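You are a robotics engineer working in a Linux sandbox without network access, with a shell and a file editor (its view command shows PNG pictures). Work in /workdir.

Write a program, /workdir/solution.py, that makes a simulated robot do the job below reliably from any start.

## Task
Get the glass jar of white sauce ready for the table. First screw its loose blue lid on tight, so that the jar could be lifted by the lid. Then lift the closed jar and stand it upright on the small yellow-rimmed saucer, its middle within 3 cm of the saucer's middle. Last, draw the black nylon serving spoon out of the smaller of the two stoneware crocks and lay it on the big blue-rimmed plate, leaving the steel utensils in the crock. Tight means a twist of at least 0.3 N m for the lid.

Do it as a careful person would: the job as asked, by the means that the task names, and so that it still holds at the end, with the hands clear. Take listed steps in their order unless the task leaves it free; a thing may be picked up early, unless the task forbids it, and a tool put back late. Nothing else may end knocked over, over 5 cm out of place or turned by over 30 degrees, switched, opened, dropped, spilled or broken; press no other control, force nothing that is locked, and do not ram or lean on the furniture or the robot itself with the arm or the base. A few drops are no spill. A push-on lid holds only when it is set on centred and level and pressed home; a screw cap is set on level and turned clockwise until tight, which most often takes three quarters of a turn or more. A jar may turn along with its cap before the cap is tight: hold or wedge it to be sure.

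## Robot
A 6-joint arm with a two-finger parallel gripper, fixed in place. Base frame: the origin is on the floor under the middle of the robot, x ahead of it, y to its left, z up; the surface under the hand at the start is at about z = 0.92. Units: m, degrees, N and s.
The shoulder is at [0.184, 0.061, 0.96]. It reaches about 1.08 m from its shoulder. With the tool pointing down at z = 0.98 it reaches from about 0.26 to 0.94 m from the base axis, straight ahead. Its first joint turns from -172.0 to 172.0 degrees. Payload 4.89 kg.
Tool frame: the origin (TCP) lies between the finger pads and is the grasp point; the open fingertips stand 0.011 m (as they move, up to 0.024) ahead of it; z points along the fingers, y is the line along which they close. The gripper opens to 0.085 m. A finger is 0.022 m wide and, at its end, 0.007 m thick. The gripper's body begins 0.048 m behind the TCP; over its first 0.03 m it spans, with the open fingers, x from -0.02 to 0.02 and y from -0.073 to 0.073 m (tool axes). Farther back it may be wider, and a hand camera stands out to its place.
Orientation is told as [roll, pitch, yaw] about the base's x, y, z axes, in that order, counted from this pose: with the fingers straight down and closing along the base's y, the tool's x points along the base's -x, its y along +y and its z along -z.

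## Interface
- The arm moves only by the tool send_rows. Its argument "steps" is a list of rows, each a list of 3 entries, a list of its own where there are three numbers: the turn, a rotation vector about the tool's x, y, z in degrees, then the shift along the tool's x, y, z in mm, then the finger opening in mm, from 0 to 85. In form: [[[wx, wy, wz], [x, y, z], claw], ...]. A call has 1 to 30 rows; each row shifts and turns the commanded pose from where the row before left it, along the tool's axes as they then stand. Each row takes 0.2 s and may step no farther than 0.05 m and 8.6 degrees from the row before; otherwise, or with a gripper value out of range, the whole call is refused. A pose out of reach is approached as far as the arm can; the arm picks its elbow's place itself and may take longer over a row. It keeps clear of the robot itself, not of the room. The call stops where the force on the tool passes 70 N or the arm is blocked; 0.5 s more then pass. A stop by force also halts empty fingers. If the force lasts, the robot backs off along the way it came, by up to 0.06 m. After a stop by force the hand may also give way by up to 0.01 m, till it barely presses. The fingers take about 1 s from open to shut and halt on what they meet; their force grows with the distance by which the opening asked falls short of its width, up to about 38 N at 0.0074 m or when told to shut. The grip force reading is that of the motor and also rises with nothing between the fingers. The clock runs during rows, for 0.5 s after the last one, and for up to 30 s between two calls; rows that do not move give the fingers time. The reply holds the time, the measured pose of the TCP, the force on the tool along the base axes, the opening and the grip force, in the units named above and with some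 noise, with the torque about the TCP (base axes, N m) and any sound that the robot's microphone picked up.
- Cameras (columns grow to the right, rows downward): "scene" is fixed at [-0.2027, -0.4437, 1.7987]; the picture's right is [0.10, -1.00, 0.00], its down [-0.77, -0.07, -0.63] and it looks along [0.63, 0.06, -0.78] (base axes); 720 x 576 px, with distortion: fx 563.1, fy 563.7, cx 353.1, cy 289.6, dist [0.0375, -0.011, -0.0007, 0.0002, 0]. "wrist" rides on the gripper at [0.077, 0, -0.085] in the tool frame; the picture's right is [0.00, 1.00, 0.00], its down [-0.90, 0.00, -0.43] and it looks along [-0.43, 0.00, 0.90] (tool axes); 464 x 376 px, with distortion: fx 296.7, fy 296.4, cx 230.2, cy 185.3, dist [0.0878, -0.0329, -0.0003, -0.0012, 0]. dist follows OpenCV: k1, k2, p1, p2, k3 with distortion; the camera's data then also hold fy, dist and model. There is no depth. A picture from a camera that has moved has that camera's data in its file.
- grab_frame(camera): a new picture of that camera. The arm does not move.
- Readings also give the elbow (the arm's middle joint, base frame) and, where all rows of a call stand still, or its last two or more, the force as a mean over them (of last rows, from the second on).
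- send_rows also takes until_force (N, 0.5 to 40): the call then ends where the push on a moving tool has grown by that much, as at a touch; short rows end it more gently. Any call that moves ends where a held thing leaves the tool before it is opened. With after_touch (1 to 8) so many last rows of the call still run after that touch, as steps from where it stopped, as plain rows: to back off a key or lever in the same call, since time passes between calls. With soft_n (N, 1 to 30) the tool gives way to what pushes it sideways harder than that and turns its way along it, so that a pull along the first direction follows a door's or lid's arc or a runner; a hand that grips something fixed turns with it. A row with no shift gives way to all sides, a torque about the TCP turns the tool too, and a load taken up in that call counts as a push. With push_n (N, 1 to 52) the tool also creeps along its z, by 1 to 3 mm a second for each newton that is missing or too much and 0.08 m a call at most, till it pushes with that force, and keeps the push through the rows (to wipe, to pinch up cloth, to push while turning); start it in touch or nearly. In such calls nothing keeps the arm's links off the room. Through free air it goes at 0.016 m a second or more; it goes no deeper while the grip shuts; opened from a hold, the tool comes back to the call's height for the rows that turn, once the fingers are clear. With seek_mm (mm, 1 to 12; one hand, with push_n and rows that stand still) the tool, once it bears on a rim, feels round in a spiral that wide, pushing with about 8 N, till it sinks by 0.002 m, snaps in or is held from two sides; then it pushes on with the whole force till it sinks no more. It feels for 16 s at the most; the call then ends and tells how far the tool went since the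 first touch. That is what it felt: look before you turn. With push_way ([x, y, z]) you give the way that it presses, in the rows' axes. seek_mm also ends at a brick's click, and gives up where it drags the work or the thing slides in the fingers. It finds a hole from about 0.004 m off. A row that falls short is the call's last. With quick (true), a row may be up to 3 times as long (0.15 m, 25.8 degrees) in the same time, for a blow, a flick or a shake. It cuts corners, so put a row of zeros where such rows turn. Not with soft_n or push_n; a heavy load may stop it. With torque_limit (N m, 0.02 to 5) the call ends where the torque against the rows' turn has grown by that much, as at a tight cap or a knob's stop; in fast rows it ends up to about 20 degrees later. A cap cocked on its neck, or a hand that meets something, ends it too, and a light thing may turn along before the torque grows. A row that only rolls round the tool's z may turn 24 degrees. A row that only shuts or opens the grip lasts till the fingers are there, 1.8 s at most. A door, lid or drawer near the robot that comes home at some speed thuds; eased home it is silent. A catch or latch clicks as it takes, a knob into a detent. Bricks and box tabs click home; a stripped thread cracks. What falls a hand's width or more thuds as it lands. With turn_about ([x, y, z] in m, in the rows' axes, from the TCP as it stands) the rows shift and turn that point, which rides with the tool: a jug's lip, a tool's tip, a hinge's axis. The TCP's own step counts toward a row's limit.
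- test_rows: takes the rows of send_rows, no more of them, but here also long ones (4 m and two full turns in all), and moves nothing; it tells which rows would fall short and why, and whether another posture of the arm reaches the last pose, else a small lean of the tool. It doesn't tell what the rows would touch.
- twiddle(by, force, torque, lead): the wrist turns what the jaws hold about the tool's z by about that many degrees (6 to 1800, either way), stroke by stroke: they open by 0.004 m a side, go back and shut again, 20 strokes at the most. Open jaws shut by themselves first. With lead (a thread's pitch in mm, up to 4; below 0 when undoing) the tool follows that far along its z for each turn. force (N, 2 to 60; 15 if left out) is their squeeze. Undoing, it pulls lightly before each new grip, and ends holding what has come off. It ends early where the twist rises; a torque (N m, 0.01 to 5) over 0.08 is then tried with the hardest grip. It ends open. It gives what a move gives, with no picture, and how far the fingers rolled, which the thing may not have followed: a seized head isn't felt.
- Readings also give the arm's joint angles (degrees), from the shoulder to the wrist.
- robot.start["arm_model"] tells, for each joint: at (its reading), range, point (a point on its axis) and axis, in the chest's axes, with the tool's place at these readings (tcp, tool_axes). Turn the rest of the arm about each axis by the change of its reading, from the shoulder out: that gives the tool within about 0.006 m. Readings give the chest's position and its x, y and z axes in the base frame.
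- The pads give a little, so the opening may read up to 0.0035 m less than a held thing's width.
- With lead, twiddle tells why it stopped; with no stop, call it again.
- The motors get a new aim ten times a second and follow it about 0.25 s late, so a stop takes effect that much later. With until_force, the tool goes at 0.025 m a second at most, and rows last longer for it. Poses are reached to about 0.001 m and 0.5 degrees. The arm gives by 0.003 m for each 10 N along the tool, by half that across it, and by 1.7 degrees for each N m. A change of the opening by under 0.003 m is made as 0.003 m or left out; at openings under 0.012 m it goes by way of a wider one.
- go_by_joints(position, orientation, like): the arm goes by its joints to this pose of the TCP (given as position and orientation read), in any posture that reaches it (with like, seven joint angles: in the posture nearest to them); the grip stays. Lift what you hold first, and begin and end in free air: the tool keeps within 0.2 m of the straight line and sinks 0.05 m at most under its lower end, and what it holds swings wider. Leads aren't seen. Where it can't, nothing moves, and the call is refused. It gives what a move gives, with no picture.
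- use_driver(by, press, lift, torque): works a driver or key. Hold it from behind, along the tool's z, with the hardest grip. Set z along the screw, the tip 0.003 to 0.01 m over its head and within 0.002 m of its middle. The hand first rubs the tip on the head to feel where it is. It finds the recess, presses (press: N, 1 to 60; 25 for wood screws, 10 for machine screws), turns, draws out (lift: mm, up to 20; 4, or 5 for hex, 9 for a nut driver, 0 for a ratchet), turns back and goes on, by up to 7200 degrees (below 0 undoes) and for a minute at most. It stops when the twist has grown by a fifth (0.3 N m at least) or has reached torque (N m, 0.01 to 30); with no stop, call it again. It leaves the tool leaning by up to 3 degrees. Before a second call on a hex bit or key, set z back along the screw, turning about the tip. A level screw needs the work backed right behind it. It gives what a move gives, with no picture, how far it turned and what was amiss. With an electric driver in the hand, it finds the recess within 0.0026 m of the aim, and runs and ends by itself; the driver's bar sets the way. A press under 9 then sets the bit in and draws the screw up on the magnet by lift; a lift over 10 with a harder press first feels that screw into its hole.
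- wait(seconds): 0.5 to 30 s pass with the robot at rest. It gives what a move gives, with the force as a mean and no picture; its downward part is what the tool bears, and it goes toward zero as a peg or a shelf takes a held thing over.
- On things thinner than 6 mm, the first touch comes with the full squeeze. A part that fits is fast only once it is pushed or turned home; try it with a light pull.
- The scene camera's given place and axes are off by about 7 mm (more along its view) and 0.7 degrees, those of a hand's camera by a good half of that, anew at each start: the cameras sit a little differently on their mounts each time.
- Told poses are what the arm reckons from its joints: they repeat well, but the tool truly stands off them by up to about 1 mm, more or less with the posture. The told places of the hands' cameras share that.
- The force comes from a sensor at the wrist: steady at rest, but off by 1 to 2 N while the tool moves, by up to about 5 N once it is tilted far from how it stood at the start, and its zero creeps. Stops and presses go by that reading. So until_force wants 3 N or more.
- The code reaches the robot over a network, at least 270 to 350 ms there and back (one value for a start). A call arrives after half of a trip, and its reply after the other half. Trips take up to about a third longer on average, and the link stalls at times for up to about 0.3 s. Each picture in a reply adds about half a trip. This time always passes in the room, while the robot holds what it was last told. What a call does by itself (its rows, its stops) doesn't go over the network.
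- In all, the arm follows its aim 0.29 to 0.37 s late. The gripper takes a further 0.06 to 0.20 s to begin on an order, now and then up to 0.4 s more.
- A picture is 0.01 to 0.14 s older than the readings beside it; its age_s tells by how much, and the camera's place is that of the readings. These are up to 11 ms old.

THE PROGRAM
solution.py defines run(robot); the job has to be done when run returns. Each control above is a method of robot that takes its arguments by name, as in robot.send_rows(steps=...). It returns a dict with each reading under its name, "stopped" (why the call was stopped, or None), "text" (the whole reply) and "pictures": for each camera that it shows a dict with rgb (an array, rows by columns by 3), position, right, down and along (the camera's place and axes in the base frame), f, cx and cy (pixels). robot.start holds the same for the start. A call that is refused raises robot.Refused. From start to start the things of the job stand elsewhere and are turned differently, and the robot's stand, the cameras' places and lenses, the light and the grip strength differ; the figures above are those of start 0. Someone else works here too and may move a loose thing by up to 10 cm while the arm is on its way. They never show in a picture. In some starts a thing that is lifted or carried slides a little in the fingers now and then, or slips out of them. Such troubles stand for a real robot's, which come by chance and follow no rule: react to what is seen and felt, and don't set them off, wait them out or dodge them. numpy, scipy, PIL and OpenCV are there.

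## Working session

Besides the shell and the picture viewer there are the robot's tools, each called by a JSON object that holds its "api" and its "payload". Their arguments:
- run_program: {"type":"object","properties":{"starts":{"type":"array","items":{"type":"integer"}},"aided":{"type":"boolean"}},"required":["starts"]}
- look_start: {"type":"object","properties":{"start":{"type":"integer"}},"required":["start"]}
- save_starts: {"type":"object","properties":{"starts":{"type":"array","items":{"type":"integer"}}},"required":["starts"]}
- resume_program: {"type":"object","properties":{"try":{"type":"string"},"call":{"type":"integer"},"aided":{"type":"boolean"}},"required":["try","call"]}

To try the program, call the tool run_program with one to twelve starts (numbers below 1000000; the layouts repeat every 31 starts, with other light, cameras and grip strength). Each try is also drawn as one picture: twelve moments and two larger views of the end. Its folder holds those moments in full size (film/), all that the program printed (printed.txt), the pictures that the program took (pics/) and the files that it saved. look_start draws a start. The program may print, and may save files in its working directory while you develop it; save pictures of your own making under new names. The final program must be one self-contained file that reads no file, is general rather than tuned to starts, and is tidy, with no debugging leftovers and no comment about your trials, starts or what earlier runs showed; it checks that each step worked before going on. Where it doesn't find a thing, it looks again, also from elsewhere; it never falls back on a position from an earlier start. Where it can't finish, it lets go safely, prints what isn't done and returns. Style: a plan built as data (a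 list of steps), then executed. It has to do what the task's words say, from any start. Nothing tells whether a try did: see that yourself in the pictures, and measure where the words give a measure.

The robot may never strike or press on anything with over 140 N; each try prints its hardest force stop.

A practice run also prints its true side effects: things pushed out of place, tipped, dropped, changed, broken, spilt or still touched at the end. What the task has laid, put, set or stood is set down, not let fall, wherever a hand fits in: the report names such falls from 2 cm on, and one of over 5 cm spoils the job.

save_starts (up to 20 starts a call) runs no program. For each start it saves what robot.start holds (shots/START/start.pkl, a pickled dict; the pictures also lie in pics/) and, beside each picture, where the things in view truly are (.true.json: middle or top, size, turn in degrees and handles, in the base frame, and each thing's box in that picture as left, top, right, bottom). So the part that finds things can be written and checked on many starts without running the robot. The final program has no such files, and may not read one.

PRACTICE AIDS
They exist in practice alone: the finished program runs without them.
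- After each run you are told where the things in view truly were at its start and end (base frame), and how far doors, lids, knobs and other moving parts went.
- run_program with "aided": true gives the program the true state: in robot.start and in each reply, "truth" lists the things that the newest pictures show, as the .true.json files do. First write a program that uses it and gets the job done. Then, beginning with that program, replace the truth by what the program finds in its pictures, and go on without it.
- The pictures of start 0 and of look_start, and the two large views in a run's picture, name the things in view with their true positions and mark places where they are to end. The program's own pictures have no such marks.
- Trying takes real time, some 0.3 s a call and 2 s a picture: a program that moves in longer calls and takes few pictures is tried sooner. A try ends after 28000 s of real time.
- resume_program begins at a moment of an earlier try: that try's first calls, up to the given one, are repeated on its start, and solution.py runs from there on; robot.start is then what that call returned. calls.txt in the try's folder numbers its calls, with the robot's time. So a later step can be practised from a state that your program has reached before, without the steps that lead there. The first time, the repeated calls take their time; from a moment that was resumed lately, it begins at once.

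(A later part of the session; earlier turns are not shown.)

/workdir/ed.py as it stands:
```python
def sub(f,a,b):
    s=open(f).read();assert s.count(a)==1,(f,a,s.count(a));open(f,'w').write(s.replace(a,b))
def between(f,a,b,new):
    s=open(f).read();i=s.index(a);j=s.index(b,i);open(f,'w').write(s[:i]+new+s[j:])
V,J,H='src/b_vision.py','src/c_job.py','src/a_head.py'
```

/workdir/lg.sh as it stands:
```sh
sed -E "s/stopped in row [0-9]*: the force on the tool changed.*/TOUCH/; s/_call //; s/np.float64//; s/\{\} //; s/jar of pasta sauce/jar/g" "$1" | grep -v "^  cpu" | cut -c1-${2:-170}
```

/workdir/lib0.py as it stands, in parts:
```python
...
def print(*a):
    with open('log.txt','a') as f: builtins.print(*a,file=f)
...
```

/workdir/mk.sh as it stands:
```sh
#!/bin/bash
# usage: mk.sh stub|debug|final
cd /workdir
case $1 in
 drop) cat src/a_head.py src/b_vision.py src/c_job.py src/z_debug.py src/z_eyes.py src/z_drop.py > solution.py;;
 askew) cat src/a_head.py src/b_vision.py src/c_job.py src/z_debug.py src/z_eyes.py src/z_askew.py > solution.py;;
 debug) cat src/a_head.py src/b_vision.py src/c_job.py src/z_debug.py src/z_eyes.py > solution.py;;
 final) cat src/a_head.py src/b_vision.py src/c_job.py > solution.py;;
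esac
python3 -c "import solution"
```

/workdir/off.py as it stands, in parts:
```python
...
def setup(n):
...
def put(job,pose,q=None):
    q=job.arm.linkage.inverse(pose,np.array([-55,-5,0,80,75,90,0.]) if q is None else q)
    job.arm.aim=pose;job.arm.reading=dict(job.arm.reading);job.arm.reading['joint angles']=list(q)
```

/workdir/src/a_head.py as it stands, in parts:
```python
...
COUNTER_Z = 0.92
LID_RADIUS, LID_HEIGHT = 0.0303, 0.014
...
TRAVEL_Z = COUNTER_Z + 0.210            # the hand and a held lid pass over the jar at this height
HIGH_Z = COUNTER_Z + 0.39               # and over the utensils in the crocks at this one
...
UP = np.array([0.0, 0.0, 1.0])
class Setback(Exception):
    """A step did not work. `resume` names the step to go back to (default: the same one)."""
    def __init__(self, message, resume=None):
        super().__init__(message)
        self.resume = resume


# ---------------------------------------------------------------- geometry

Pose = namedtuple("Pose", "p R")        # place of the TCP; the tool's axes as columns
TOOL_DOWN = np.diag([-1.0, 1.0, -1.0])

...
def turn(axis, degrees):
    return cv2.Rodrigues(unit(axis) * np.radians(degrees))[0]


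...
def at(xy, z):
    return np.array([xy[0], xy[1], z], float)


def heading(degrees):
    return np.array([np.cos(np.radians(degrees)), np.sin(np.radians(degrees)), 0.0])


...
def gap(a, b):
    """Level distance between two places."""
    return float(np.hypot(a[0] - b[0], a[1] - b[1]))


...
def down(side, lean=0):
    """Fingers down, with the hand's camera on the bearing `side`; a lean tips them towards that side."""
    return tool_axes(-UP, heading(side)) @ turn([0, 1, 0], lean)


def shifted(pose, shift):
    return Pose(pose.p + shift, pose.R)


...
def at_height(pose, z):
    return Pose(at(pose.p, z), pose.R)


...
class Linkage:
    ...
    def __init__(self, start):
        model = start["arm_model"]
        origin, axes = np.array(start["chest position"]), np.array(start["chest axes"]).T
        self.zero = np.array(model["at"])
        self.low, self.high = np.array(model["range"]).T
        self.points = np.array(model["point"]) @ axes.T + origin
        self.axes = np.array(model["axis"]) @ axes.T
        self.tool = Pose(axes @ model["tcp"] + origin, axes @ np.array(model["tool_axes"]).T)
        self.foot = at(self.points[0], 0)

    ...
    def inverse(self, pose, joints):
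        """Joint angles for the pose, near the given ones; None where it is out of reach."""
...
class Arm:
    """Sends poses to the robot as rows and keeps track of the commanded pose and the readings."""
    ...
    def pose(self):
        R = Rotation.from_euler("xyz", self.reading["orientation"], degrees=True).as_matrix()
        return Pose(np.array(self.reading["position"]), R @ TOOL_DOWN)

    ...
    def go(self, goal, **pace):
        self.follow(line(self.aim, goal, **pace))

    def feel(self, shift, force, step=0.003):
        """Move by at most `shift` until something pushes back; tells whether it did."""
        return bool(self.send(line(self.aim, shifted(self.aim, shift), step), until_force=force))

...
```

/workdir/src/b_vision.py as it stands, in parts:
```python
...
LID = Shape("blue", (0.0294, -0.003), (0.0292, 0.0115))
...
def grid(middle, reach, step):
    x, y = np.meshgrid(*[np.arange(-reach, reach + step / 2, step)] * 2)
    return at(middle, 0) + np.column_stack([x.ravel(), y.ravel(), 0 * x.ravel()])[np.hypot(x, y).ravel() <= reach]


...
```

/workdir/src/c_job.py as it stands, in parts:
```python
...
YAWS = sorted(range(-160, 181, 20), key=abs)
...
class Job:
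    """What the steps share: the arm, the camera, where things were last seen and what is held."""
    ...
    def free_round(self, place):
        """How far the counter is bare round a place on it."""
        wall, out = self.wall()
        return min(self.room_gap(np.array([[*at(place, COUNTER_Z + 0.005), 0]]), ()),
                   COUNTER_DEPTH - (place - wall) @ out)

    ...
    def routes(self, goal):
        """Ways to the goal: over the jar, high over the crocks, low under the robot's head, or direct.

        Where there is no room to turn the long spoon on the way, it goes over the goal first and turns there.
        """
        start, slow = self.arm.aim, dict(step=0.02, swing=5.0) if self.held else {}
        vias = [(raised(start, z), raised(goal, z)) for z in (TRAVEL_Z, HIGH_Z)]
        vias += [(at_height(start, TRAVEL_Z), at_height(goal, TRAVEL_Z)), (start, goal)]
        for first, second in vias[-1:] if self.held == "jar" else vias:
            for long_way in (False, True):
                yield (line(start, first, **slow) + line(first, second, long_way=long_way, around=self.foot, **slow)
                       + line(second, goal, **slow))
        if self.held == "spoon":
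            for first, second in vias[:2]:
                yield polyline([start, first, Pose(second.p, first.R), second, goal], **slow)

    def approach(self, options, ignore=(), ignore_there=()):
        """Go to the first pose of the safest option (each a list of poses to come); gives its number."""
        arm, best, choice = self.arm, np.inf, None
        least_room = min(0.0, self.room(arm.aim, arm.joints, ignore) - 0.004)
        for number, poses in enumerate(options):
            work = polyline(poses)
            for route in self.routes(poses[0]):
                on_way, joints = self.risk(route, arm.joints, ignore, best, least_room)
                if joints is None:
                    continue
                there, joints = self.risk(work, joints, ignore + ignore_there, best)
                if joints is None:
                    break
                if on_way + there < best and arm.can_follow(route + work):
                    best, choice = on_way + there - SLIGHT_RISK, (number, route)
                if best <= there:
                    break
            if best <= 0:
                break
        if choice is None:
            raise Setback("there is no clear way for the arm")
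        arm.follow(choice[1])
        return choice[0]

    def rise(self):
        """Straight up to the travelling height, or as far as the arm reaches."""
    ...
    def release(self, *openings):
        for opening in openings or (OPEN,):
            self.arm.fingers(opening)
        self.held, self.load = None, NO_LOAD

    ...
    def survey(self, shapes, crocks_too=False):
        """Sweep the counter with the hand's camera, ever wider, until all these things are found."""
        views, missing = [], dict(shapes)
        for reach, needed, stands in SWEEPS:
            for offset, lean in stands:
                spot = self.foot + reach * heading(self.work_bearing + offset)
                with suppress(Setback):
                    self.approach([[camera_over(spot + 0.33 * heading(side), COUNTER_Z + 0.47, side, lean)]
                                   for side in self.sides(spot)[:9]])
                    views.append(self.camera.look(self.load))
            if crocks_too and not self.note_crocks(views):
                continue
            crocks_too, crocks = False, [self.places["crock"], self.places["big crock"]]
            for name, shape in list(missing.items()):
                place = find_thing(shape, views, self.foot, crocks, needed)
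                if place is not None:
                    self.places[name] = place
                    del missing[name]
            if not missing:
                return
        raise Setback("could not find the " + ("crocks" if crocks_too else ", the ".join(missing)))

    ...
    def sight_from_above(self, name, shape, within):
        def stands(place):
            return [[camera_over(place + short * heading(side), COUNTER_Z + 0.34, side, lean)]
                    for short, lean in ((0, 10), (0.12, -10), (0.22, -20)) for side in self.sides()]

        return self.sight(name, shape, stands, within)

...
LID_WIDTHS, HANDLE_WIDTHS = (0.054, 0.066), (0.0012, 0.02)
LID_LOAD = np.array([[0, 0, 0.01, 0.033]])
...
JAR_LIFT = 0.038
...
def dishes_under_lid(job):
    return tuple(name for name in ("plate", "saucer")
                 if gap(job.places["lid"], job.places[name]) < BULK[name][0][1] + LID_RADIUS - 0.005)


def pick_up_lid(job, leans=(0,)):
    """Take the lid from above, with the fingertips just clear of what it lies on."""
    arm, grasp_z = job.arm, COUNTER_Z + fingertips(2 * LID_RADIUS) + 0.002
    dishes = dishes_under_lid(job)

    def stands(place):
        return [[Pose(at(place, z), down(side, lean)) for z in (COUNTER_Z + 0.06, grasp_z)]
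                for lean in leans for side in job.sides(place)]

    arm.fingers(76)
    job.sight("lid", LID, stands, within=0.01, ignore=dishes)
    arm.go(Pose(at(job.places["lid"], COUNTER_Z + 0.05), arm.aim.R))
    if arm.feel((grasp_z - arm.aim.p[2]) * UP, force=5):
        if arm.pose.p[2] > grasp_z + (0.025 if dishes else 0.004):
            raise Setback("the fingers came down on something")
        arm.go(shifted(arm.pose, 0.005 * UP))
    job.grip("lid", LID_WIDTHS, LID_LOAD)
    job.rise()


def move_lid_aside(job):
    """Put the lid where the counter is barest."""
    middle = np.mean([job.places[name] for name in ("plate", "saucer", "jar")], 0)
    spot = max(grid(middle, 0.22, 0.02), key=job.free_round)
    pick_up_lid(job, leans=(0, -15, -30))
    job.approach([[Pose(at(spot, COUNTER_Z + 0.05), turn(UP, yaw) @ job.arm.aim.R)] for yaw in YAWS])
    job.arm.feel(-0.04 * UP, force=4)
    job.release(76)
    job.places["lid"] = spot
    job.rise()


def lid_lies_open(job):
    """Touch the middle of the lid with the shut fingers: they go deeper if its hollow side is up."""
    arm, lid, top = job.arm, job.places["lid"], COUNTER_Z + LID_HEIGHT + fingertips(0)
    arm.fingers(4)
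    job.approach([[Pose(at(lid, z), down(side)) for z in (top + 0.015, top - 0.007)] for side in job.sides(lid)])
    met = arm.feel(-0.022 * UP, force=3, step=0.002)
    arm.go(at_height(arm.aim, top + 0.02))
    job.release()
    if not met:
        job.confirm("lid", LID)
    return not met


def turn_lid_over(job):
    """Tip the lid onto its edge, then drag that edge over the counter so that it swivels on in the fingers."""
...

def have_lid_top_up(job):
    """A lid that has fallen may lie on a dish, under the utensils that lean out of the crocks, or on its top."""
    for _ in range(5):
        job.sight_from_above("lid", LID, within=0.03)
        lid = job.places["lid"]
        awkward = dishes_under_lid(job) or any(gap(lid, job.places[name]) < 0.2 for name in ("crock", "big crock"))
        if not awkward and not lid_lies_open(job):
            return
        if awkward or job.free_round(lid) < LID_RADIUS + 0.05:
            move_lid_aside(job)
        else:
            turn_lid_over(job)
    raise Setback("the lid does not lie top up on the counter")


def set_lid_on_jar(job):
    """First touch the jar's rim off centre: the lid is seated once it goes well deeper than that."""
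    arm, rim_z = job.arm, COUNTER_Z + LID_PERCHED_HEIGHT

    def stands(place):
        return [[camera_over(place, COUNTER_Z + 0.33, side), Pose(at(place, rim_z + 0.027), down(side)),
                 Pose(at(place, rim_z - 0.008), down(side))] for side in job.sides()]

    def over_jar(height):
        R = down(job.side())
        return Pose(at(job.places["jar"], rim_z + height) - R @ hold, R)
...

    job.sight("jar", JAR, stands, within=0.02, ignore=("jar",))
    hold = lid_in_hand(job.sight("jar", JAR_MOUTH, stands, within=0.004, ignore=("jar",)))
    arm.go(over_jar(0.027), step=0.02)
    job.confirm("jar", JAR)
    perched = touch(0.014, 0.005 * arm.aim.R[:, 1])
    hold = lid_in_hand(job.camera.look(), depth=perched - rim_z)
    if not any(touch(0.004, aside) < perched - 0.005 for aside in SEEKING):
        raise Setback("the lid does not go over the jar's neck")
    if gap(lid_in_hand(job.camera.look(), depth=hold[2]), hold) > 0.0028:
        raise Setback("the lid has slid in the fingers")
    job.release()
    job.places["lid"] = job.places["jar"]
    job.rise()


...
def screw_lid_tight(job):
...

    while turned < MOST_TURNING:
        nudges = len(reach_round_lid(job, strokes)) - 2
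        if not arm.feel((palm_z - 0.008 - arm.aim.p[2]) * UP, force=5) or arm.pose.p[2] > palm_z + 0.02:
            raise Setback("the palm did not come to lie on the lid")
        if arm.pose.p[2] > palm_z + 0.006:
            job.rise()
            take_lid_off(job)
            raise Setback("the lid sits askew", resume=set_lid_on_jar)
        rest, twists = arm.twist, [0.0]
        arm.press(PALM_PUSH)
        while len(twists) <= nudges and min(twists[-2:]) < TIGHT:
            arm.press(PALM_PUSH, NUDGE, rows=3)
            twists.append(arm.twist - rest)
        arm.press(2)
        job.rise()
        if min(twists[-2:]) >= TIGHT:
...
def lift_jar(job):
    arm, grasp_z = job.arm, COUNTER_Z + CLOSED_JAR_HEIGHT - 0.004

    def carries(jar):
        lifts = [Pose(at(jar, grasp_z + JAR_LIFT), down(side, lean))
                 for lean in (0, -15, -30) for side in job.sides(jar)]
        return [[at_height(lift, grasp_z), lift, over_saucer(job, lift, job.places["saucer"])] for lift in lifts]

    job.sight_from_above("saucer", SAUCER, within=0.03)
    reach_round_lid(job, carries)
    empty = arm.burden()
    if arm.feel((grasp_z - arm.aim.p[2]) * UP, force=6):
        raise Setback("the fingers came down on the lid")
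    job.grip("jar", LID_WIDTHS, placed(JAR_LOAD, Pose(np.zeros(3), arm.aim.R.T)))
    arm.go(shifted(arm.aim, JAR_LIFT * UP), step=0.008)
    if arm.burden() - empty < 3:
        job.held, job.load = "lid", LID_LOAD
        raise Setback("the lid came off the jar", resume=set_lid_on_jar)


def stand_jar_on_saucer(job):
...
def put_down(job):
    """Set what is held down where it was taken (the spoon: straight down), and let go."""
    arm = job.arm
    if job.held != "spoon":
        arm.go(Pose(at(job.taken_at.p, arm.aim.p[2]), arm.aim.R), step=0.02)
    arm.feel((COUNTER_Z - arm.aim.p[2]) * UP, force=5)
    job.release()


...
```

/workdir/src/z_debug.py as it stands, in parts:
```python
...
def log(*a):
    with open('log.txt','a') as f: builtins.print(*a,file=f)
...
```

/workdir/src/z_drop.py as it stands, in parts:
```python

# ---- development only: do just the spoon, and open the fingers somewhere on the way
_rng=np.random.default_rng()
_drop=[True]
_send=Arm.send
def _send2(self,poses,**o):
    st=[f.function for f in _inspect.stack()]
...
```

```bash
cd /workdir && cat > slips.py <<'E'
import re,glob,sys,numpy as np
for d in sorted(glob.glob('runs/0*')):
    if d[5:8]<(sys.argv[1] if len(sys.argv)>1 else '000'): continue
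    try: L=open(d+'/log.txt').read().split('\n')
    except: continue
    grip=None;step='';forced=False
    for i,l in enumerate(L):
        if l.startswith('STEP'): step=l[5:]
        if 'FORCED DROP' in l: forced=True
        m=re.search(r' t ([\d.]+) p \[(.*?)\].* w (\S+) (\S+)',l)
        if not m: continue
        t,p,w,f=float(m[1]),np.array(eval(m[2])),float(m[3]),float(m[4])
        if f>15 and grip is None: grip=(t,p,f);forced=False
        if 'left the tool' in l and grip and not forced:
            after=[x for x in L[i+1:i+200] if re.search(r'moved (lid|jar|serving)',x)][:1]
            print(d[5:],step[:16],'dt %.1f'%(t-grip[0]),'rise %.3f'%(p[2]-grip[1][2]),'run %.3f'%np.hypot(*(p-grip[1])[:2]),'F',grip[2],p.round(2),re.sub(r'.*\] (\[.*)',r'\1',after[0]) if after else '')
        if f<8: grip=None
E
python3 slips.py; ./lg.sh runs/030_start78/log.txt 260 | awk '/STEP pick up the lid/,/SETBACK/' | tail -4
```

```text
016_start13 pick up the lid dt 3.2 rise 0.158 run 0.000 F 41.8 [ 0.26 -0.37  1.1 ] [0.175, -0.495, 0.927] 131.0 180
020_start13 have the lid lie dt 2.5 rise 0.034 run 0.000 F 42.3 [ 0.17 -0.49  0.98] 
022_start32 pick up the lid dt 2.6 rise 0.119 run 0.000 F 21.1 [ 0.35 -0.36  1.06] 
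022_start40 lift the jar dt 2.6 rise 0.038 run 0.001 F 33.2 [ 0.51 -0.39  1.11] [0.096, -0.529, 1.036] -56.0 1
022_start41 lift the jar dt 2.0 rise 0.038 run 0.000 F 33.6 [ 0.44 -0.57  1.11] [0.236, -0.704, 1.037] -154.0 0
023_start32 lay the spoon on dt 14.0 rise 0.086 run 0.303 F 17.7 [ 0.61 -0.42  1.23] [0.688, -0.524, 0.929] -50.0 28
026_start43 have the spoon i dt 2.8 rise 0.131 run 0.001 F 41.7 [ 0.52 -0.47  1.08] [0.528, -0.419, 0.924] -35.0 180
026_start49 have the spoon i dt 2.0 rise 0.080 run 0.001 F 41.0 [ 0.49 -0.69  1.03] [0.561, -0.691, 0.924] 2.0 0
027_start66 lift the jar dt 2.2 rise 0.038 run 0.000 F 24.3 [ 0.37 -0.63  1.11] [0.355, -0.649, 0.999] -37.0 0
027_start66 stand the jar on dt 6.4 rise 0.039 run 0.080 F 24.4 [ 0.32 -0.7   1.12] [0.355, -0.649, 0.999] -37.0 0
027_start69 pick up the lid dt 3.5 rise 0.189 run 0.001 F 24.4 [ 0.33 -0.24  1.13] [0.344, -0.226, 0.927] 123.0 0
027_start69 set the lid on t dt 6.0 rise 0.196 run 0.075 F 24.8 [ 0.39 -0.29  1.14] [0.193, -0.274, 0.927] 102.0 180
027_start69 lift the jar dt 2.3 rise 0.038 run 0.000 F 24.9 [ 0.42 -0.44  1.12] [0.394, -0.618, 1.036] 78.0 0
028_start75 pick up the lid dt 1.9 rise 0.083 run 0.001 F 40.4 [ 0.27 -0.37  1.02] [0.447, -0.599, 1.141] 116.0 10
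029_start64 lift the jar dt 1.8 rise 0.038 run 0.000 F 38.8 [ 0.4  -0.55  1.11] [0.399, -0.542, 0.999] -44.0 0
030_start78 pick up the lid dt 3.8 rise 0.190 run 0.001 F 39.1 [ 0.28 -0.36  1.13] 
    {'until_force': 5} 10 t 76.9 p [0.275, -0.362, 0.9411] F [0.1, 0.0, 0.4] Tz 0.03 w 0.0762 0.0 j7 -18.5
    1 t 79.3 p [0.275, -0.362, 0.9413] F [0.2, -0.2, 0.5] Tz 0.03 w 0.0608 39.1 j7 -18.5
    13 t 83.1 p [0.275, -0.3613, 1.1308] F [-0.5, -0.1, -0.8] Tz 0.0 w 0.0384 1.3 j7 -18.5 heard: thud stopped in row 13: the held thing left the tool; the commanded pose is now the measured one
SETBACK Setback('the held thing slipped out of the fingers')
```

```bash
cd /workdir && for s in 72 75 77; do echo == $s; ./lg.sh runs/030_start$s/log.txt 130 | awk '/FORCED ASKEW/,0' | grep -E "hold|ASKEW|until_force|moved lid|SETBACK|locate LID " | sed -E "s/\{'until_force': (.)\} [0-9]+ t [0-9.]+ /u\1 /; s/ F .*//" | tr -s ' ' | tr '\n' ';' | cut -c1-1300; echo; done
```

```text
== 72
FORCED ASKEW 0.003894849200536316 110.6405960132725; moved lid [0.443, -0.572, 1.077] [0.439, -0.577, 1.081] 116.0 20; u5 p [0.4436, -0.5773, 1.0448]; u5 p [0.4386, -0.5794, 1.0896];SETBACK Setback('the fingers did not get hold of the lid'); moved lid [0.437, -0.579, 1.08] [0.372, -0.67, 0.927] -176.0 180;SETBACK Setback('the lid is not on the jar'); locate LID 0.81 [ 0.3719 -0.6723] err [-0.1 -2.3]; locate LID 0.80 [ 0.3735 -0.671 ] err [ 1.5 -1. ]; u3 p [0.3734, -0.67, 0.9513]; locate LID 0.80 [ 0.3739 -0.673 ] err [ 1.9 -3. ]; locate LID 0.81 [ 0.375 -0.6712] err [ 3. -1.2]; u5 p [0.3743, -0.6708, 0.9416]; u4 p [0.4882, -0.7503, 0.9418]; locate LID 0.80 [ 0.4872 -0.7522] err [115.2 -82.2]; u3 p [0.4863, -0.7521, 0.9514]; locate LID 0.81 [ 0.4879 -0.752 ] err [115.9 -82. ];SETBACK Setback('there is no clear way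 for the arm'); locate LID 0.80 [ 0.4871 -0.7508] err [115.1 -80.8]; u3 p [0.4864, -0.7506, 0.9514]; locate LID 0.81 [ 0.4881 -0.7522] err [116.1 -82.2];SETBACK Setback('there is no clear way for the arm'); locate LID 0.80 [ 0.487 -0.7522] err [115. -82.2]; u3 p [0.4867, -0.7518, 0.9515]; locate LID 0.81 [ 0.4879 -0.752 ] err [115.9 -82. ];SETBACK Setback('there is no clear way for the arm'); locate LID 0.80 [ 0.4875 -0.7507] err [115.5 -80.7]; u3 p [0.4871, -0.7498, 0.95

== 75
FORCED ASKEW 0.00908217891116699 159.39573962219976; moved lid [0.463, -0.537, 1.078] [0.487, -0.62, 0.927] 76.0 180;SETBACK Setback('the lid is not on the jar'); locate LID 0.81 [ 0.4884 -0.6224] err [ 1.4 -2.4]; locate LID 0.80 [ 0.4877 -0.6203] err [ 0.7 -0.3];SETBACK Setback('there is no clear way for the arm'); locate LID 0.80 [ 0.4878 -0.622 ] err [ 0.8 -2. ]; u3 p [0.4875, -0.6227, 0.9519]; locate LID 0.81 [ 0.4887 -0.6186] err [1.7 1.4]; locate LID 0.81 [ 0.4881 -0.6183] err [1.1 1.7]; u5 p [0.4877, -0.6198, 0.9419];SETBACK Setback('there is no clear way for the arm'); u5 p [0.4874, -0.6207, 1.0408]; u5 p [0.4873, -0.6222, 0.9509]; u5 p [0.4883, -0.62, 0.9423]; locate LID 0.81 [ 0.4908 -0.6201] err [ 3.8 -0.1]; u3 p [0.4905, -0.6203, 0.9503]; locate LID 0.81 [ 0.4901 -0.6191] err [3.1 0.9]; locate LID 0.81 [ 0.4892 -0.6187] err [2.2 1.3]; u5 p [0.4888, -0.6193, 0.9403];SETBACK Setback('there is no clear way for the arm'); u5 p [0.4876, -0.6206, 1.04]; u5 p [0.4881, -0.6206, 0.9496]; u5 p [0.4888, -0.6207, 0.9413]; locate LID 0.81 [ 0.4912 -0.6208] err [ 4.2 -0.8]; u3 p [0.4911, -0.6202, 0.9507]; locate LID 0.81 [ 0.491 -0.6202] err [ 4. -0.2]; locate LID 0.81 [ 0.4898 -0.6193] err [2.8 0.7]; u5 p [0.4899, -0.6187, 0.9404];SETBACK Setback('there is no clear way for the arm

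== 77
FORCED ASKEW 0.007009143142726109 147.45791376222826; moved lid [0.439, -0.388, 1.077] [0.438, -0.395, 1.08] 141.0 18; u5 p [0.4412, -0.3966, 1.0483]; u5 p [0.4401, -0.3994, 1.0904];SETBACK Setback('the lid sits askew'); moved lid [0.438, -0.396, 1.08] [0.476, -0.437, 1.144] 146.0 26; moved lid [0.476, -0.437, 1.144] [0.479, -0.426, 1.145] 146.0 26; hold 0.67 [-2.9 -2.7 18.3] err [-9.8 -2.2 16. ]; moved lid [0.479, -0.426, 1.145] [0.435, -0.38, 1.128] 145.0 21; u4 p [0.4441, -0.3804, 1.1021]; moved lid [0.435, -0.38, 1.128] [0.439, -0.376, 1.094] 145.0 23; hold 0.64 [-0.5 -2.6 10.1] err [-7.2 -2. 9. ]; u4 p [0.4418, -0.3861, 1.1038]; u4 p [0.4431, -0.3857, 1.103]; u4 p [0.4416, -0.3851, 1.1038]; u4 p [0.4422, -0.3865, 1.1042]; u4 p [0.4426, -0.3844, 1.1031]; u4 p [0.4407, -0.3861, 1.1041]; u4 p [0.4422, -0.387, 1.104];SETBACK Setback("the lid does not go over the jar's neck"); moved lid [0.439, -0.376, 1.094] [0.478, -0.426, 1.145] 145.0 28; hold 0.66 [-1.5 -2.7 13. ] err [-8.5 -2.1 11.5]; moved lid [0.48, -0.424, 1.145] [0.437, -0.381, 1.123] 145.0 23; u4 p [0.4451, -0.3814, 1.1018]; moved lid [0.437, -0.381, 1.123] [0.441, -0.377, 1.093] 145.0 23; hold 0.61 [-0.2 -2.3 9.8] err [-6.2 -2.3 8. ]; u4 p [0.4429, -0.3861, 1.1032]; u4 p [0.4428, -0.3864, 1.1033]; u4 p [0.4414, -0.3853
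```

```bash
cd /workdir && python3 - <<'E'
from ed import *
between(J,"def move_lid_aside(job):","def lid_lies_open(",'''def barest_spot(job):
    """Where the counter is barest, among the things of the job and well out from the wall."""
    wall, out = job.wall()
    spots = grid(np.mean([job.places[name] for name in ("plate", "saucer", "jar")], 0), 0.22, 0.02)
    return max(spots[(spots - wall) @ out > 0.33], key=job.free_round)


def set_lid_aside(job):
    arm, spot = job.arm, barest_spot(job)
    job.approach([[Pose(at(spot, COUNTER_Z + 0.06), turn(UP, yaw) @ arm.aim.R)] for yaw in YAWS])
    arm.feel(-0.05 * UP, force=4)
    job.release(76)
    job.places["lid"] = spot
    job.rise()


''')
sub(J,'''            move_lid_aside(job)
''','''            pick_up_lid(job, leans=(0, -15, -30))
            set_lid_aside(job)
''')
sub(J,'''        raise Setback("the lid does not go over the jar's neck")
''','''        raise Setback("the lid does not go over the jar's neck", resume=have_lid_top_up)
''')
sub(J,'''    job.grip("lid", LID_WIDTHS, LID_LOAD)


def screw_lid_tight''','''    job.grip("lid", LID_WIDTHS, LID_LOAD)
    job.rise()
    set_lid_aside(job)


def screw_lid_tight''')
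sub(J,'''raise Setback("the lid sits askew", resume=set_lid_on_jar)''','''raise Setback("the lid sat askew", resume=have_lid_top_up)''')
sub(J,'''        job.held, job.load = "lid", LID_LOAD
        raise Setback("the lid came off the jar", resume=set_lid_on_jar)
''','''        job.held, job.load = "lid", LID_LOAD
        set_lid_aside(job)
        raise Setback("the lid came off the jar", resume=have_lid_top_up)
''')
sub(J,'''        arm.go(Pose(at(job.taken_at.p, arm.aim.p[2]), arm.aim.R), step=0.02)
''','''        with suppress(Setback):
            job.approach([[shifted(job.taken_at, JAR_LIFT * UP)]], ignore=("jar", "saucer") * (job.held == "jar"))
''')
E
cat off.py
```

```text
import pickle,numpy as np,json,glob,cv2
exec(''.join(open(f'/workdir/src/{n}.py').read() for n in ('a_head','b_vision','c_job')))
class Fake:
    class Refused(Exception): pass
    def __init__(s,n): s.start=pickle.load(open(f'shots/{n}/start.pkl','rb'));s.start['truth']=[]
    def test_rows(s,steps): return {}
def setup(n):
    job=Job(Fake(n));T={}
    for f in glob.glob(f'shots/{n}/pics/*.true.json'):
        for t in json.load(open(f))['things']: T.setdefault(t['name'],t)
    u,nn=unit([1,1,0]),unit([1,-1,0]);c=at(T['serving spoon']['centre'],0)+0.029*u-0.015*nn
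    job.places={'crock':c,'big crock':c+0.185*u+0.02*nn}
    for k,v in dict(plate='dinner plate',saucer='saucer',jar='jar of pasta sauce',lid='lid').items():
        if v in T: job.places[k]=at(T[v]['centre'],0)
    return job
def put(job,pose,q=None):
    q=job.arm.linkage.inverse(pose,np.array([-55,-5,0,80,75,90,0.]) if q is None else q)
    job.arm.aim=pose;job.arm.reading=dict(job.arm.reading);job.arm.reading['joint angles']=list(q)
```

```bash
cd /workdir && cat > t26.py <<'E'
import off
from off import *
import time
from multiprocessing import Pool
def follow(s,poses):
    q=s.joints
    for p in poses:
        q=s.linkage.inverse(p,q)
        if q is None: raise Setback('ik')
    s.aim=poses[-1];s.reading=dict(s.reading);s.reading['joint angles']=list(q);s.reading['position']=list(s.aim.p)
    s.reading['orientation']=list(Rotation.from_matrix(s.aim.R@TOOL_DOWN).as_euler('xyz',degrees=True))
Arm.follow=follow
Arm.send=lambda s,poses,**k: follow(s,poses) if poses else None
Arm.fingers=lambda s,o: setattr(s,'opening',o)
Arm.feel=lambda s,shift,force,step=0: follow(s,[shifted(s.aim,shift*0.8)])
Job.confirm=lambda s,n,sh:(None,s.places[n])
def grip(s,name,w,load): s.arm.opening=0;s.held,s.load,s.taken_at=name,load,s.arm.aim
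Job.grip=grip
def sight(s,name,shape,stands,within=0,**k): s.approach(stands(s.places[name]),**k)
Job.sight=sight
def one(n):
    rng=np.random.default_rng(n);res=[]
    for k in range(8):
        job=setup(n);put(job,Pose(at(job.places['jar'],TRAVEL_Z),down(120)));follow(job.arm,[job.arm.aim])
        while True:
            lid=job.places['jar']+rng.uniform(0.05,0.35)*heading(rng.uniform(0,360))
            if job.free_round(lid)>0.033 or (job.free_round(lid)<-0.03 and gap(lid,job.places['plate'])<0.08): break
        job.places['lid']=lid;state={'open':True};trace=[]
        lo,tl,sa=off.__dict__.setdefault('_lo',lid_lies_open),off.__dict__.setdefault('_tl',turn_lid_over),off.__dict__.setdefault('_sa',set_lid_aside)
        def lo2(job): trace.append('p');lo(job);return state['open']
        def tl2(job): trace.append('T');tl(job);state['open']=False
        def sa2(job): trace.append('A');sa(job)
        off.lid_lies_open,off.turn_lid_over,off.set_lid_aside=lo2,tl2,sa2
        try: have_lid_top_up(job);pick_up_lid(job);r=''
        except Setback as e:
            w,o=job.wall();r='!(%.2f c%.2f j%.2f f%.2f)'%((lid-w)@o,min(gap(lid,job.places[c]) for c in('crock','big crock')),gap(lid,job.places['jar']),gap(lid,job.foot))
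        res.append(''.join(trace)+r)
    return n,res
with Pool(2) as p:
    for r in p.imap(one,range(20)): print(*r[:1],*r[1],flush=True)
E
time timeout 560 python3 t26.py
```

```text
0 pApTp pTp pTp pApTp pApTp ApTp pApTp pApTp
1 ApTp pApTp pApTp ApTp ApTp pApTp pApTp pApTp
2 pTp pA!(0.29 c0.20 j0.29 f0.70) pTp pApTp pTp pTp pApTp pApTp
3 p!(0.42 c0.35 j0.08 f0.48) p!(0.44 c0.40 j0.08 f0.48) pTp pApTp pTp pApTp pT!(0.20 c0.27 j0.19 f0.72) pApTp
4 pApTp A!(0.26 c0.19 j0.34 f0.76) pTp pT!(0.15 c0.31 j0.18 f0.88) pTp A!(0.16 c0.13 j0.20 f0.85) pTp pT!(0.20 c0.21 j0.13 f0.81)
5 pApTp ApTp pApTp ApTp pApTp !(0.15 c0.12 j0.12 f0.85) pTp pApTp
6 pApTp ApTp pApTp p!(0.33 c0.25 j0.08 f0.62) pApTp ApTp pApTp ApTp
7 pApTp ApTp pTp pTp pTp !(0.17 c0.10 j0.24 f0.75) pApTp ApTp
8 ApTp pT!(0.23 c0.27 j0.15 f0.69) pApTp p!(0.42 c0.41 j0.08 f0.51) pTp pApTp pTp pTp
9 ApTp ApTp pT!(0.28 c0.22 j0.14 f0.67) ApTp ApTp pTp pApTp pTp
10 p!(0.05 c0.22 j0.26 f0.95) !(0.16 c0.12 j0.18 f0.83) pT!(0.13 c0.33 j0.22 f0.89) pApTp p!(0.22 c0.21 j0.09 f0.78) pA!(0.19 c0.22 j0.12 f0.81) A!(0.20 c0.15 j0.14 f0.80) pApTp
11 pApTp ApTp !(0.24 c0.16 j0.09 f0.71) p!(0.34 c0.25 j0.07 f0.62) pApTp pTp ApTp pTp
12 pTp ApTp pTp pTp ApTp pTp pApTp pApTp
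13 pApTp !(0.21 c0.17 j0.07 f0.73) A!(0.15 c0.19 j0.14 f0.80) p!(0.34 c0.31 j0.07 f0.61) pTp pT!(0.17 c0.22 j0.12 f0.78) pTp pApTp
14 p!(0.11 c0.41 j0.28 f0.90) pTp ApTp p!(0.11 c0.36 j0.24 f0.89) pTp pT!(0.26 c0.35 j0.12 f0.73) A!(0.10 c0.15 j0.19 f0.85) pTp
15 ApTp !(0.23 c0.16 j0.15 f0.69) ApTp pTp ApTp pT!(0.32 c0.25 j0.13 f0.59) pApTp pApTp
16 pTp p!(0.35 c0.28 j0.08 f0.60) pApTp pApTp pTp pTp pApTp pApTp
17 pApTp pApTp pTp ApTp pTp p!(0.36 c0.31 j0.08 f0.54) pTp pTp
18 pTp pTp pApTp pApTp A!(0.17 c0.10 j0.33 f0.80) pApTp pApTp pT!(0.17 c0.22 j0.17 f0.78)
19 ApTp pApTp pTp pApTp pApTp ApTp ApTp pApTp
real	6m0.216s
user	11m38.308s
sys	0m0.291s
```

```bash
cd /workdir && python3 - <<'E'
from ed import *
sub(H,'''        self.resume = resume

''','''        self.resume = resume


class NoWay(Setback):
    """The arm cannot get there without coming too near to something."""

''')
sub(J,'raise Setback("there is no clear way for the arm")','raise NoWay("there is no clear way for the arm")')
sub(J,'''def pick_up_lid(job, leans=(0,)):
    """Take the lid from above, with the fingertips just clear of what it lies on."""''','''def take_lid(job, leans=(0,)):
    """Take the lid from above, with the fingertips just clear of what it lies on."""''')
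sub(J,'''    job.grip("lid", LID_WIDTHS, LID_LOAD)
    job.rise()


def barest_spot''','''    job.grip("lid", LID_WIDTHS, LID_LOAD)


def barest_spot''')
sub(J,'''def lid_lies_open(job):''','''def move_lid_into_open(job):
    take_lid(job, leans=(0, -15, -30, -45))
    job.arm.go(shifted(job.arm.aim, 0.04 * UP), step=0.015)
    set_lid_aside(job)


def lid_lies_open(job):''')
between(J,"def have_lid_top_up(job):","def set_lid_on_jar(",'''def have_lid_top_up(job):
    """A lid that has fallen may lie on a dish, in a tight corner, or on its top."""
    for _ in range(6):
        job.sight_from_above("lid", LID, within=0.03)
        with suppress(NoWay):
            if not dishes_under_lid(job):
                if not lid_lies_open(job):
                    return
                if job.free_round(job.places["lid"]) > LID_RADIUS + 0.05:
                    turn_lid_over(job)
                    continue
        move_lid_into_open(job)
    raise Setback("the lid does not lie top up on the counter")


def pick_up_lid(job):
    try:
        take_lid(job)
    except NoWay:
        move_lid_into_open(job)
        raise
    job.rise()


''')
E
sed -i "s/        try: have_lid_top_up(job);pick_up_lid(job);r=''/        if len(sys.argv)>1 and (n,k) not in BAD: continue\n        try:\n            have_lid_top_up(job)\n            try: pick_up_lid(job)\n            except NoWay:\n                if job.held: raise\n                pick_up_lid(job)\n            r=''/; s/^import time/import time,sys\nBAD={(2,1),(3,0),(3,1),(3,6),(4,1),(4,3),(4,5),(4,7),(5,5),(6,3),(7,5),(8,1),(8,3),(9,2),(10,0),(10,1),(10,2),(10,4),(10,5),(10,6),(11,2),(11,3),(13,1),(13,2),(13,3),(13,5),(14,0),(14,3),(14,5),(14,6),(15,1),(15,5),(16,1),(17,5),(18,4),(18,7)}/" t26.py; time timeout 560 python3 t26.py bad
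```

```text
0
1
2 pA!(0.29 c0.20 j0.29 f0.70)
3 pApTp pApTp pTApTp
4 pA!(0.26 c0.19 j0.34 f0.76) pTApTp pA!(0.16 c0.13 j0.20 f0.85) pTA!(0.20 c0.21 j0.13 f0.81)
5 p!(0.15 c0.12 j0.12 f0.85)
6 pApTp
7 pApTp
8 pTApTp pApTp
9 pTApTp
10 pApTp pA!(0.16 c0.12 j0.18 f0.83) pTApTp p!(0.22 c0.21 j0.09 f0.78) pA!(0.19 c0.22 j0.12 f0.81) pA!(0.20 c0.15 j0.14 f0.80)
11 p!(0.24 c0.16 j0.09 f0.71) pApTp
12
13 p!(0.21 c0.17 j0.07 f0.73) pTA!(0.15 c0.19 j0.14 f0.80) pApTp pTA!(0.17 c0.22 j0.12 f0.78)
14 pApTp p!(0.11 c0.36 j0.24 f0.89) pTApTp pA!(0.10 c0.15 j0.19 f0.85)
15 p!(0.23 c0.16 j0.15 f0.69) pTApTp
16 pApTp
17 pApTp
18 pA!(0.17 c0.10 j0.33 f0.80) pTApTp
19
real	3m12.482s
user	6m4.600s
sys	0m0.222s
```

```bash
cd /workdir && python3 - <<'E'
from ed import *
sub(J,'''    take_lid(job, leans=(0, -15, -30, -45))
    job.arm.go(shifted(job.arm.aim, 0.04 * UP), step=0.015)
    set_lid_aside(job)
''','''    arm, stand = job.arm, job.arm.aim
    take_lid(job, leans=(0, -15, -30, -45))
    arm.go(at_height(arm.aim, COUNTER_Z + 0.065), step=0.015)
    with suppress(NoWay):
        job.approach([[stand]], ignore=dishes_under_lid(job))
    set_lid_aside(job)
''')
E
sed -i "s/^BAD=.*/BAD={(2,1),(4,1),(4,5),(4,7),(10,1),(10,5),(10,6),(13,2),(13,5),(14,6),(18,4)}/" t26.py; time timeout 560 python3 t26.py bad | grep " "
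```

```text
2 pA!(0.29 c0.20 j0.29 f0.70)
4 pA!(0.26 c0.19 j0.34 f0.76) pApTp pTA!(0.20 c0.21 j0.13 f0.81)
10 pApTp pA!(0.19 c0.22 j0.12 f0.81) pApTp
13 pTA!(0.15 c0.19 j0.14 f0.80) pTA!(0.17 c0.22 j0.12 f0.78)
14 pApTp
18 pApTp
real	1m3.717s
user	2m4.002s
sys	0m0.162s
```

```bash
cd /workdir && sed -e "s/^BAD=.*/BAD={(2,1),(4,1),(13,5)}/" -e "s/^def one(n):/_ap=Job.approach\ndef ap(s,options,**k):\n    import inspect\n    try: r=_ap(s,options,**k)\n    except NoWay:\n        r='NOWAY';a=s.arm\n        for route in list(s.routes(options[0][0]))[::2]:\n            q=a.joints;o=[]\n            for p in route:\n                q=a.linkage.inverse(p,q)\n                if q is None: o.append('x');break\n                o.append(int(1000*s.room(p,q,())))\n            if s.held: print('   ',o[:14],min(x for x in o if x!='x'),len(route),o[-1])\n        raise\n    finally: print(inspect.stack()[1].function,r,s.arm.aim.p.round(2),s.arm.aim.R[2,2].round(2),np.round(s.arm.joints))\n    return r\nJob.approach=ap\ndef one(n):/" -e "s/Pool(2)/Pool(1)/" t26.py > t27.py; python3 t27.py bad | grep " "
```

```text
2 pA!(0.29 c0.20 j0.29 f0.70)
4 pA!(0.26 c0.19 j0.34 f0.76)
13 pTA!(0.17 c0.22 j0.12 f0.78)
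sight 9 [ 0.59 -0.4   1.16] -0.98 [-52.  19.   0.  66.  88.  80. 108.]
lid_lies_open 0 [ 0.65 -0.38  0.97] -1.0 [-44.  30.   0.  77. 107.  90. -11.]
sight 0 [ 0.65 -0.38  0.98] -1.0 [-44.  30.   0.  76. 106.  90. -11.]
move_lid_into_open 0 [ 0.65 -0.38  0.98] -1.0 [-44.  30.   0.  76. 106.  90. -11.]
    [34, 34, 34, 34, 34, 35, 35, 35, 38, 44, 51, 47, 43, 41] -2 42 99
    [34, 34, 34, 35, 35, 35, 35, 35, 38, 44, 45, 50, 51, 51] 34 60 x
    [34, 34, 34, 34, 34, 35, 35, 35, 38, 44, 51, 47, 43, 41] -2 42 99
    [35, 39, 44, 52, 46, 42, 40, 40, 43, 27, 8, -9, -27, -44] -59 28 99
set_lid_aside NOWAY [ 0.65 -0.38  0.98] -1.0 [-44.  30.   0.  76. 106.  90. -11.]
sight 20 [ 0.65 -0.44  1.19] -0.98 [-48.  28.   0.  51.  89.  89.  -8.]
lid_lies_open 0 [ 0.67 -0.46  0.97] -1.0 [-47.  39.   0.  62. 101.  90. -10.]
sight 0 [ 0.67 -0.46  0.98] -1.0 [-47.  39.   0.  61. 100.  90. -10.]
move_lid_into_open 0 [ 0.67 -0.46  0.98] -1.0 [-47.  39.   0.  61. 100.  90. -10.]
    [21, 21, 21, 21, 21, 21, 21, 21, 30, 26, 22, 20, 21, 23] -2 45 96
    [21, 21, 21, 21, 21, 21, 21, 21, 25, 30, 31, 'x'] 21 63 x
    [21, 21, 21, 21, 21, 21, 21, 21, 30, 26, 22, 20, 21, 23] -2 45 96
    [21, 15, 8, 3, 0, -1, -2, -1, 0, 4, 9, 16, 18, 0] -53 31 96
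set_lid_aside NOWAY [ 0.67 -0.46  0.98] -1.0 [-47.  39.   0.  61. 100.  90. -10.]
sight 9 [ 0.43 -0.68  1.16] -0.98 [-75.  42.   0.  29.  70.  80.  85.]
lid_lies_open 7 [ 0.48 -0.66  0.97] -1.0 [-67.  42.   0.  57.  99.  90.  70.]
turn_lid_over NOWAY [ 0.48 -0.66  0.98] -1.0 [-67.  42.   0.  56.  98.  90.  70.]
sight 7 [ 0.48 -0.66  0.98] -1.0 [-67.  42.   0.  56.  98.  90.  70.]
move_lid_into_open 0 [ 0.48 -0.66  0.98] -1.0 [-67.  42.   0.  56.  98.  90.  70.]
    [33, 33, 21, 9, 4, 4, 4, 4, 12, 22, 12, 2, -2, -2] -2 31 69
    [33, 33, 20, 8, 4, 4, 4, 4, 1, -7, 'x'] -7 49 x
    [33, 33, 21, 9, 4, 4, 4, 4, 12, 22, 12, 2, -2, -2] -2 31 69
    [33, 17, 3, -7, -21, -34, -40, -38, -32, -29, -17, -1, 15, 33] -40 17 69
set_lid_aside NOWAY [ 0.48 -0.66  0.98] -1.0 [-67.  42.   0.  56.  98.  90.  70.]
```

```bash
cd /workdir && python3 - <<'E'
from ed import *
sub(J,"for z in (TRAVEL_Z, HIGH_Z)]","for z in (TRAVEL_Z, TRAVEL_Z + 0.04, HIGH_Z)]")
sub(J,"for first, second in vias[:2]:","for first, second in vias[:3]:")
E
time timeout 560 python3 t26.py bad | grep " "; ./mk.sh askew
```

```text
2 pApTp
4 pApTp pApTp pTA!(0.20 c0.21 j0.13 f0.81)
10 pApTp pA!(0.19 c0.22 j0.12 f0.81) pApTp
13 pTA!(0.15 c0.19 j0.14 f0.80) pTA!(0.17 c0.22 j0.12 f0.78)
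14 pApTp
18 pApTp
real	1m16.424s
user	2m24.364s
sys	0m0.131s
```

{"api": "run_program", "payload": {"starts": [72,75,77,79,80,81], "aided": true}}

```text
start 72: the program ran to its end; ended at 430 s after 288 calls; force stops 0; side effects: pasta sauce jar/cap is still touched; picture: runs/031_start72/film.png
truly, at the start (base frame, m): jar of pasta sauce middle [0.444, -0.573, 0.999], turned -122.0 degrees; saucer middle [0.236, -0.703, 0.929], turned 17.0 degrees; serving spoon middle [0.72, -0.661, 1.077], turned -130.0 degrees; dinner plate middle [0.529, -0.371, 0.932], turned 39.0 degrees; lid middle [0.285, -0.469, 0.927], turned 135.0 degrees; slotted turner middle [0.706, -0.611, 1.073], turned 117.0 degrees
truly, at the end (base frame, m): jar of pasta sauce middle [0.448, -0.571, 1.036], turned -136.0 degrees; saucer middle [0.236, -0.703, 0.929], turned 17.0 degrees; serving spoon middle [0.72, -0.661, 1.077], turned -130.0 degrees; dinner plate middle [0.529, -0.371, 0.932], turned 39.0 degrees; lid middle [0.448, -0.571, 1.112], turned 54.0 degrees; slotted turner middle [0.706, -0.611, 1.073], turned 117.0 degrees; small stoneware crock middle [0.73, -0.631, 1.016], turned 135.0 degrees; serving spoon middle [0.753, -0.62, 1.064], turned -1.0 degrees; slotted turner middle [0.85, -0.547, 1.092], turned -149.0 degrees; big stoneware crock middle [0.875, -0.515, 1.023], turned 135.0 degrees
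truly, parts that move: sink-side top drawer slides from 0 (shut) to 420 (open) mm: 0 at the start, 0 to 0 on the way, 0 at the end
screw the lid tight: the lid is not on the jar
have the lid lie top up: the lid is not where it was
Done: the closed jar stands on the saucer and the black spoon lies on the plate.

start 75: the program ran to its end; ended at 326 s after 223 calls; force stops 0; side effects: pasta sauce jar/cap is still touched; picture: runs/031_start75/film.png
truly, at the start (base frame, m): jar of pasta sauce middle [0.462, -0.537, 0.999], turned 6.0 degrees; saucer middle [0.313, -0.619, 0.929], turned -43.0 degrees; serving spoon middle [0.685, -0.626, 1.077], turned -130.0 degrees; dinner plate middle [0.631, -0.255, 0.932], turned 44.0 degrees
truly, at the end (base frame, m): jar of pasta sauce middle [0.466, -0.539, 1.036], turned -8.0 degrees; saucer middle [0.313, -0.619, 0.929], turned -43.0 degrees; serving spoon middle [0.685, -0.626, 1.077], turned -130.0 degrees; dinner plate middle [0.631, -0.255, 0.932], turned 44.0 degrees; lid middle [0.466, -0.539, 1.111], turned 122.0 degrees; slotted turner middle [0.671, -0.576, 1.073], turned 117.0 degrees; small stoneware crock middle [0.694, -0.595, 1.016], turned 135.0 degrees; serving spoon middle [0.718, -0.585, 1.064], turned -1.0 degrees; slotted turner middle [0.814, -0.512, 1.092], turned -149.0 degrees; big stoneware crock middle [0.84, -0.479, 1.023], turned 135.0 degrees; spatula middle [0.855, -0.449, 1.07], turned 29.0 degrees; poppy mug middle [0.719, -0.626, 1.473], turned -135.0 degrees
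truly, parts that move: blind cord pull turns from -1 (shut) to 40 (open) degrees: 0 at the start, 0 to 0 on the way, 0 at the end; hot tap turns from 0 (shut) to 80 (open) degrees: 0 at the start, 0 to 0 on the way, 0 at the end
screw the lid tight: the lid sat askew
Done: the closed jar stands on the saucer and the black spoon lies on the plate.

start 77: the program ran to its end; ended at 588 s after 642 calls; force stops 10, the hardest at 70 N; side effects: none; picture: runs/031_start77/film.png
truly, at the start (base frame, m): jar of pasta sauce middle [0.439, -0.388, 0.999], turned -130.0 degrees; saucer middle [0.086, -0.614, 0.929], turned -162.0 degrees; serving spoon middle [0.579, -0.661, 1.077], turned -130.0 degrees; dinner plate middle [0.532, -0.204, 0.932], turned 135.0 degrees; lid middle [0.214, -0.352, 0.927], turned 135.0 degrees
truly, at the end (base frame, m): jar of pasta sauce middle [0.277, -0.492, 0.999], turned 90.0 degrees; saucer middle [0.086, -0.614, 0.929], turned -162.0 degrees; serving spoon middle [0.579, -0.661, 1.077], turned -130.0 degrees; dinner plate middle [0.532, -0.204, 0.932], turned 135.0 degrees
truly, parts that move: sink-side top drawer slides from 0 (shut) to 420 (open) mm: 0 at the start, 0 to 0 on the way, 0 at the end
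screw the lid tight: the arm did not get where it was sent (stopped in row 24: the force on the tool passed its limit at 70 N (the readings are from after the stop); the commanded pose is now the measured one)
screw the lid tight: the lid is not on the jar
have the lid lie top up: the lid is not where it was
have the lid lie top up: could not find the lid
have the lid lie top up: could not find the lid
have the lid lie top up: could not find the lid
Not done: have the lid lie top up; pick up the lid; set the lid on the jar; screw the lid tight; lift the jar.

start 79: the program ran to its end; ended at 494 s after 316 calls; force stops 0; side effects: pasta sauce jar is still touched; pasta sauce jar/cap is still touched; picture: runs/031_start79/film.png
truly, at the start (base frame, m): jar of pasta sauce middle [0.269, -0.463, 0.999], turned -136.0 degrees; saucer middle [0.243, -0.724, 0.929], turned -150.0 degrees; serving spoon middle [0.614, -0.626, 1.077], turned -130.0 degrees; dinner plate middle [0.585, -0.151, 0.932], turned 135.0 degrees; lid middle [0.267, -0.299, 0.927], turned 135.0 degrees
truly, at the end (base frame, m): jar of pasta sauce middle [0.268, -0.466, 1.037], turned -154.0 degrees; saucer middle [0.243, -0.724, 0.929], turned -150.0 degrees; serving spoon middle [0.614, -0.626, 1.077], turned -130.0 degrees; dinner plate middle [0.585, -0.151, 0.932], turned 135.0 degrees; lid middle [0.267, -0.466, 1.112], turned -36.0 degrees; slotted turner middle [0.6, -0.576, 1.073], turned 117.0 degrees; small stoneware crock middle [0.624, -0.595, 1.016], turned 135.0 degrees; serving spoon middle [0.647, -0.585, 1.064], turned -1.0 degrees
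truly, parts that move: sink-side top drawer slides from 0 (shut) to 420 (open) mm: 0 at the start, 0 to 0 on the way, 0 at the end; blind cord pull turns from -1 (shut) to 40 (open) degrees: 0 at the start, 0 to 0 on the way, 0 at the end
screw the lid tight: the fingers did not get hold of the lid
screw the lid tight: the lid is not on the jar
have the lid lie top up: the held thing slipped out of the fingers
Done: the closed jar stands on the saucer and the black spoon lies on the plate.

start 80: the program ran to its end; ended at 244 s after 215 calls; force stops 0; side effects: none; picture: runs/031_start80/film.png
truly, at the start (base frame, m): jar of pasta sauce middle [0.364, -0.544, 0.999], turned -75.0 degrees; saucer middle [0.244, -0.672, 0.929], turned -57.0 degrees; serving spoon middle [0.685, -0.626, 1.077], turned -130.0 degrees; dinner plate middle [0.467, -0.218, 0.932], turned 146.0 degrees
truly, at the end (base frame, m): jar of pasta sauce middle [0.364, -0.544, 0.999], turned -75.0 degrees; saucer middle [0.244, -0.672, 0.929], turned -57.0 degrees; serving spoon middle [0.685, -0.626, 1.077], turned -130.0 degrees; dinner plate middle [0.467, -0.218, 0.932], turned 146.0 degrees; lid middle [0.267, -0.447, 0.927], turned 142.0 degrees; slotted turner middle [0.671, -0.576, 1.073], turned 117.0 degrees
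set the lid on the jar: the lid does not show between the fingers
set the lid on the jar: the lid does not show between the fingers
set the lid on the jar: the lid does not show between the fingers
set the lid on the jar: the lid does not show between the fingers
Not done: have the lid lie top up; pick up the lid; set the lid on the jar; screw the lid tight; lift the jar.

start 81: the program ran to its end; ended at 330 s after 224 calls; force stops 0; side effects: pasta sauce jar/cap is still touched; picture: runs/031_start81/film.png
truly, at the start (base frame, m): jar of pasta sauce middle [0.308, -0.404, 0.999], turned 102.0 degrees; saucer middle [0.24, -0.63, 0.929], turned 53.0 degrees; serving spoon middle [0.614, -0.626, 1.077], turned -130.0 degrees; dinner plate middle [0.438, -0.18, 0.932], turned -38.0 degrees; lid middle [0.265, -0.301, 0.927], turned 135.0 degrees; slotted turner middle [0.6, -0.576, 1.073], turned 117.0 degrees
truly, at the end (base frame, m): jar of pasta sauce middle [0.306, -0.406, 1.037], turned 73.0 degrees; saucer middle [0.24, -0.63, 0.929], turned 53.0 degrees; serving spoon middle [0.614, -0.626, 1.077], turned -130.0 degrees; dinner plate middle [0.438, -0.18, 0.932], turned -38.0 degrees; lid middle [0.306, -0.406, 1.113], turned -158.0 degrees; slotted turner middle [0.6, -0.576, 1.073], turned 117.0 degrees; small stoneware crock middle [0.624, -0.595, 1.016], turned 135.0 degrees; serving spoon middle [0.647, -0.585, 1.064], turned -1.0 degrees; slotted turner middle [0.743, -0.512, 1.092], turned -149.0 degrees
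truly, parts that move: hot tap turns from 0 (shut) to 80 (open) degrees: 0 at the start, 0 to 0 on the way, 0 at the end
screw the lid tight: the lid sat askew
Done: the closed jar stands on the saucer and the black spoon lies on the plate.
```

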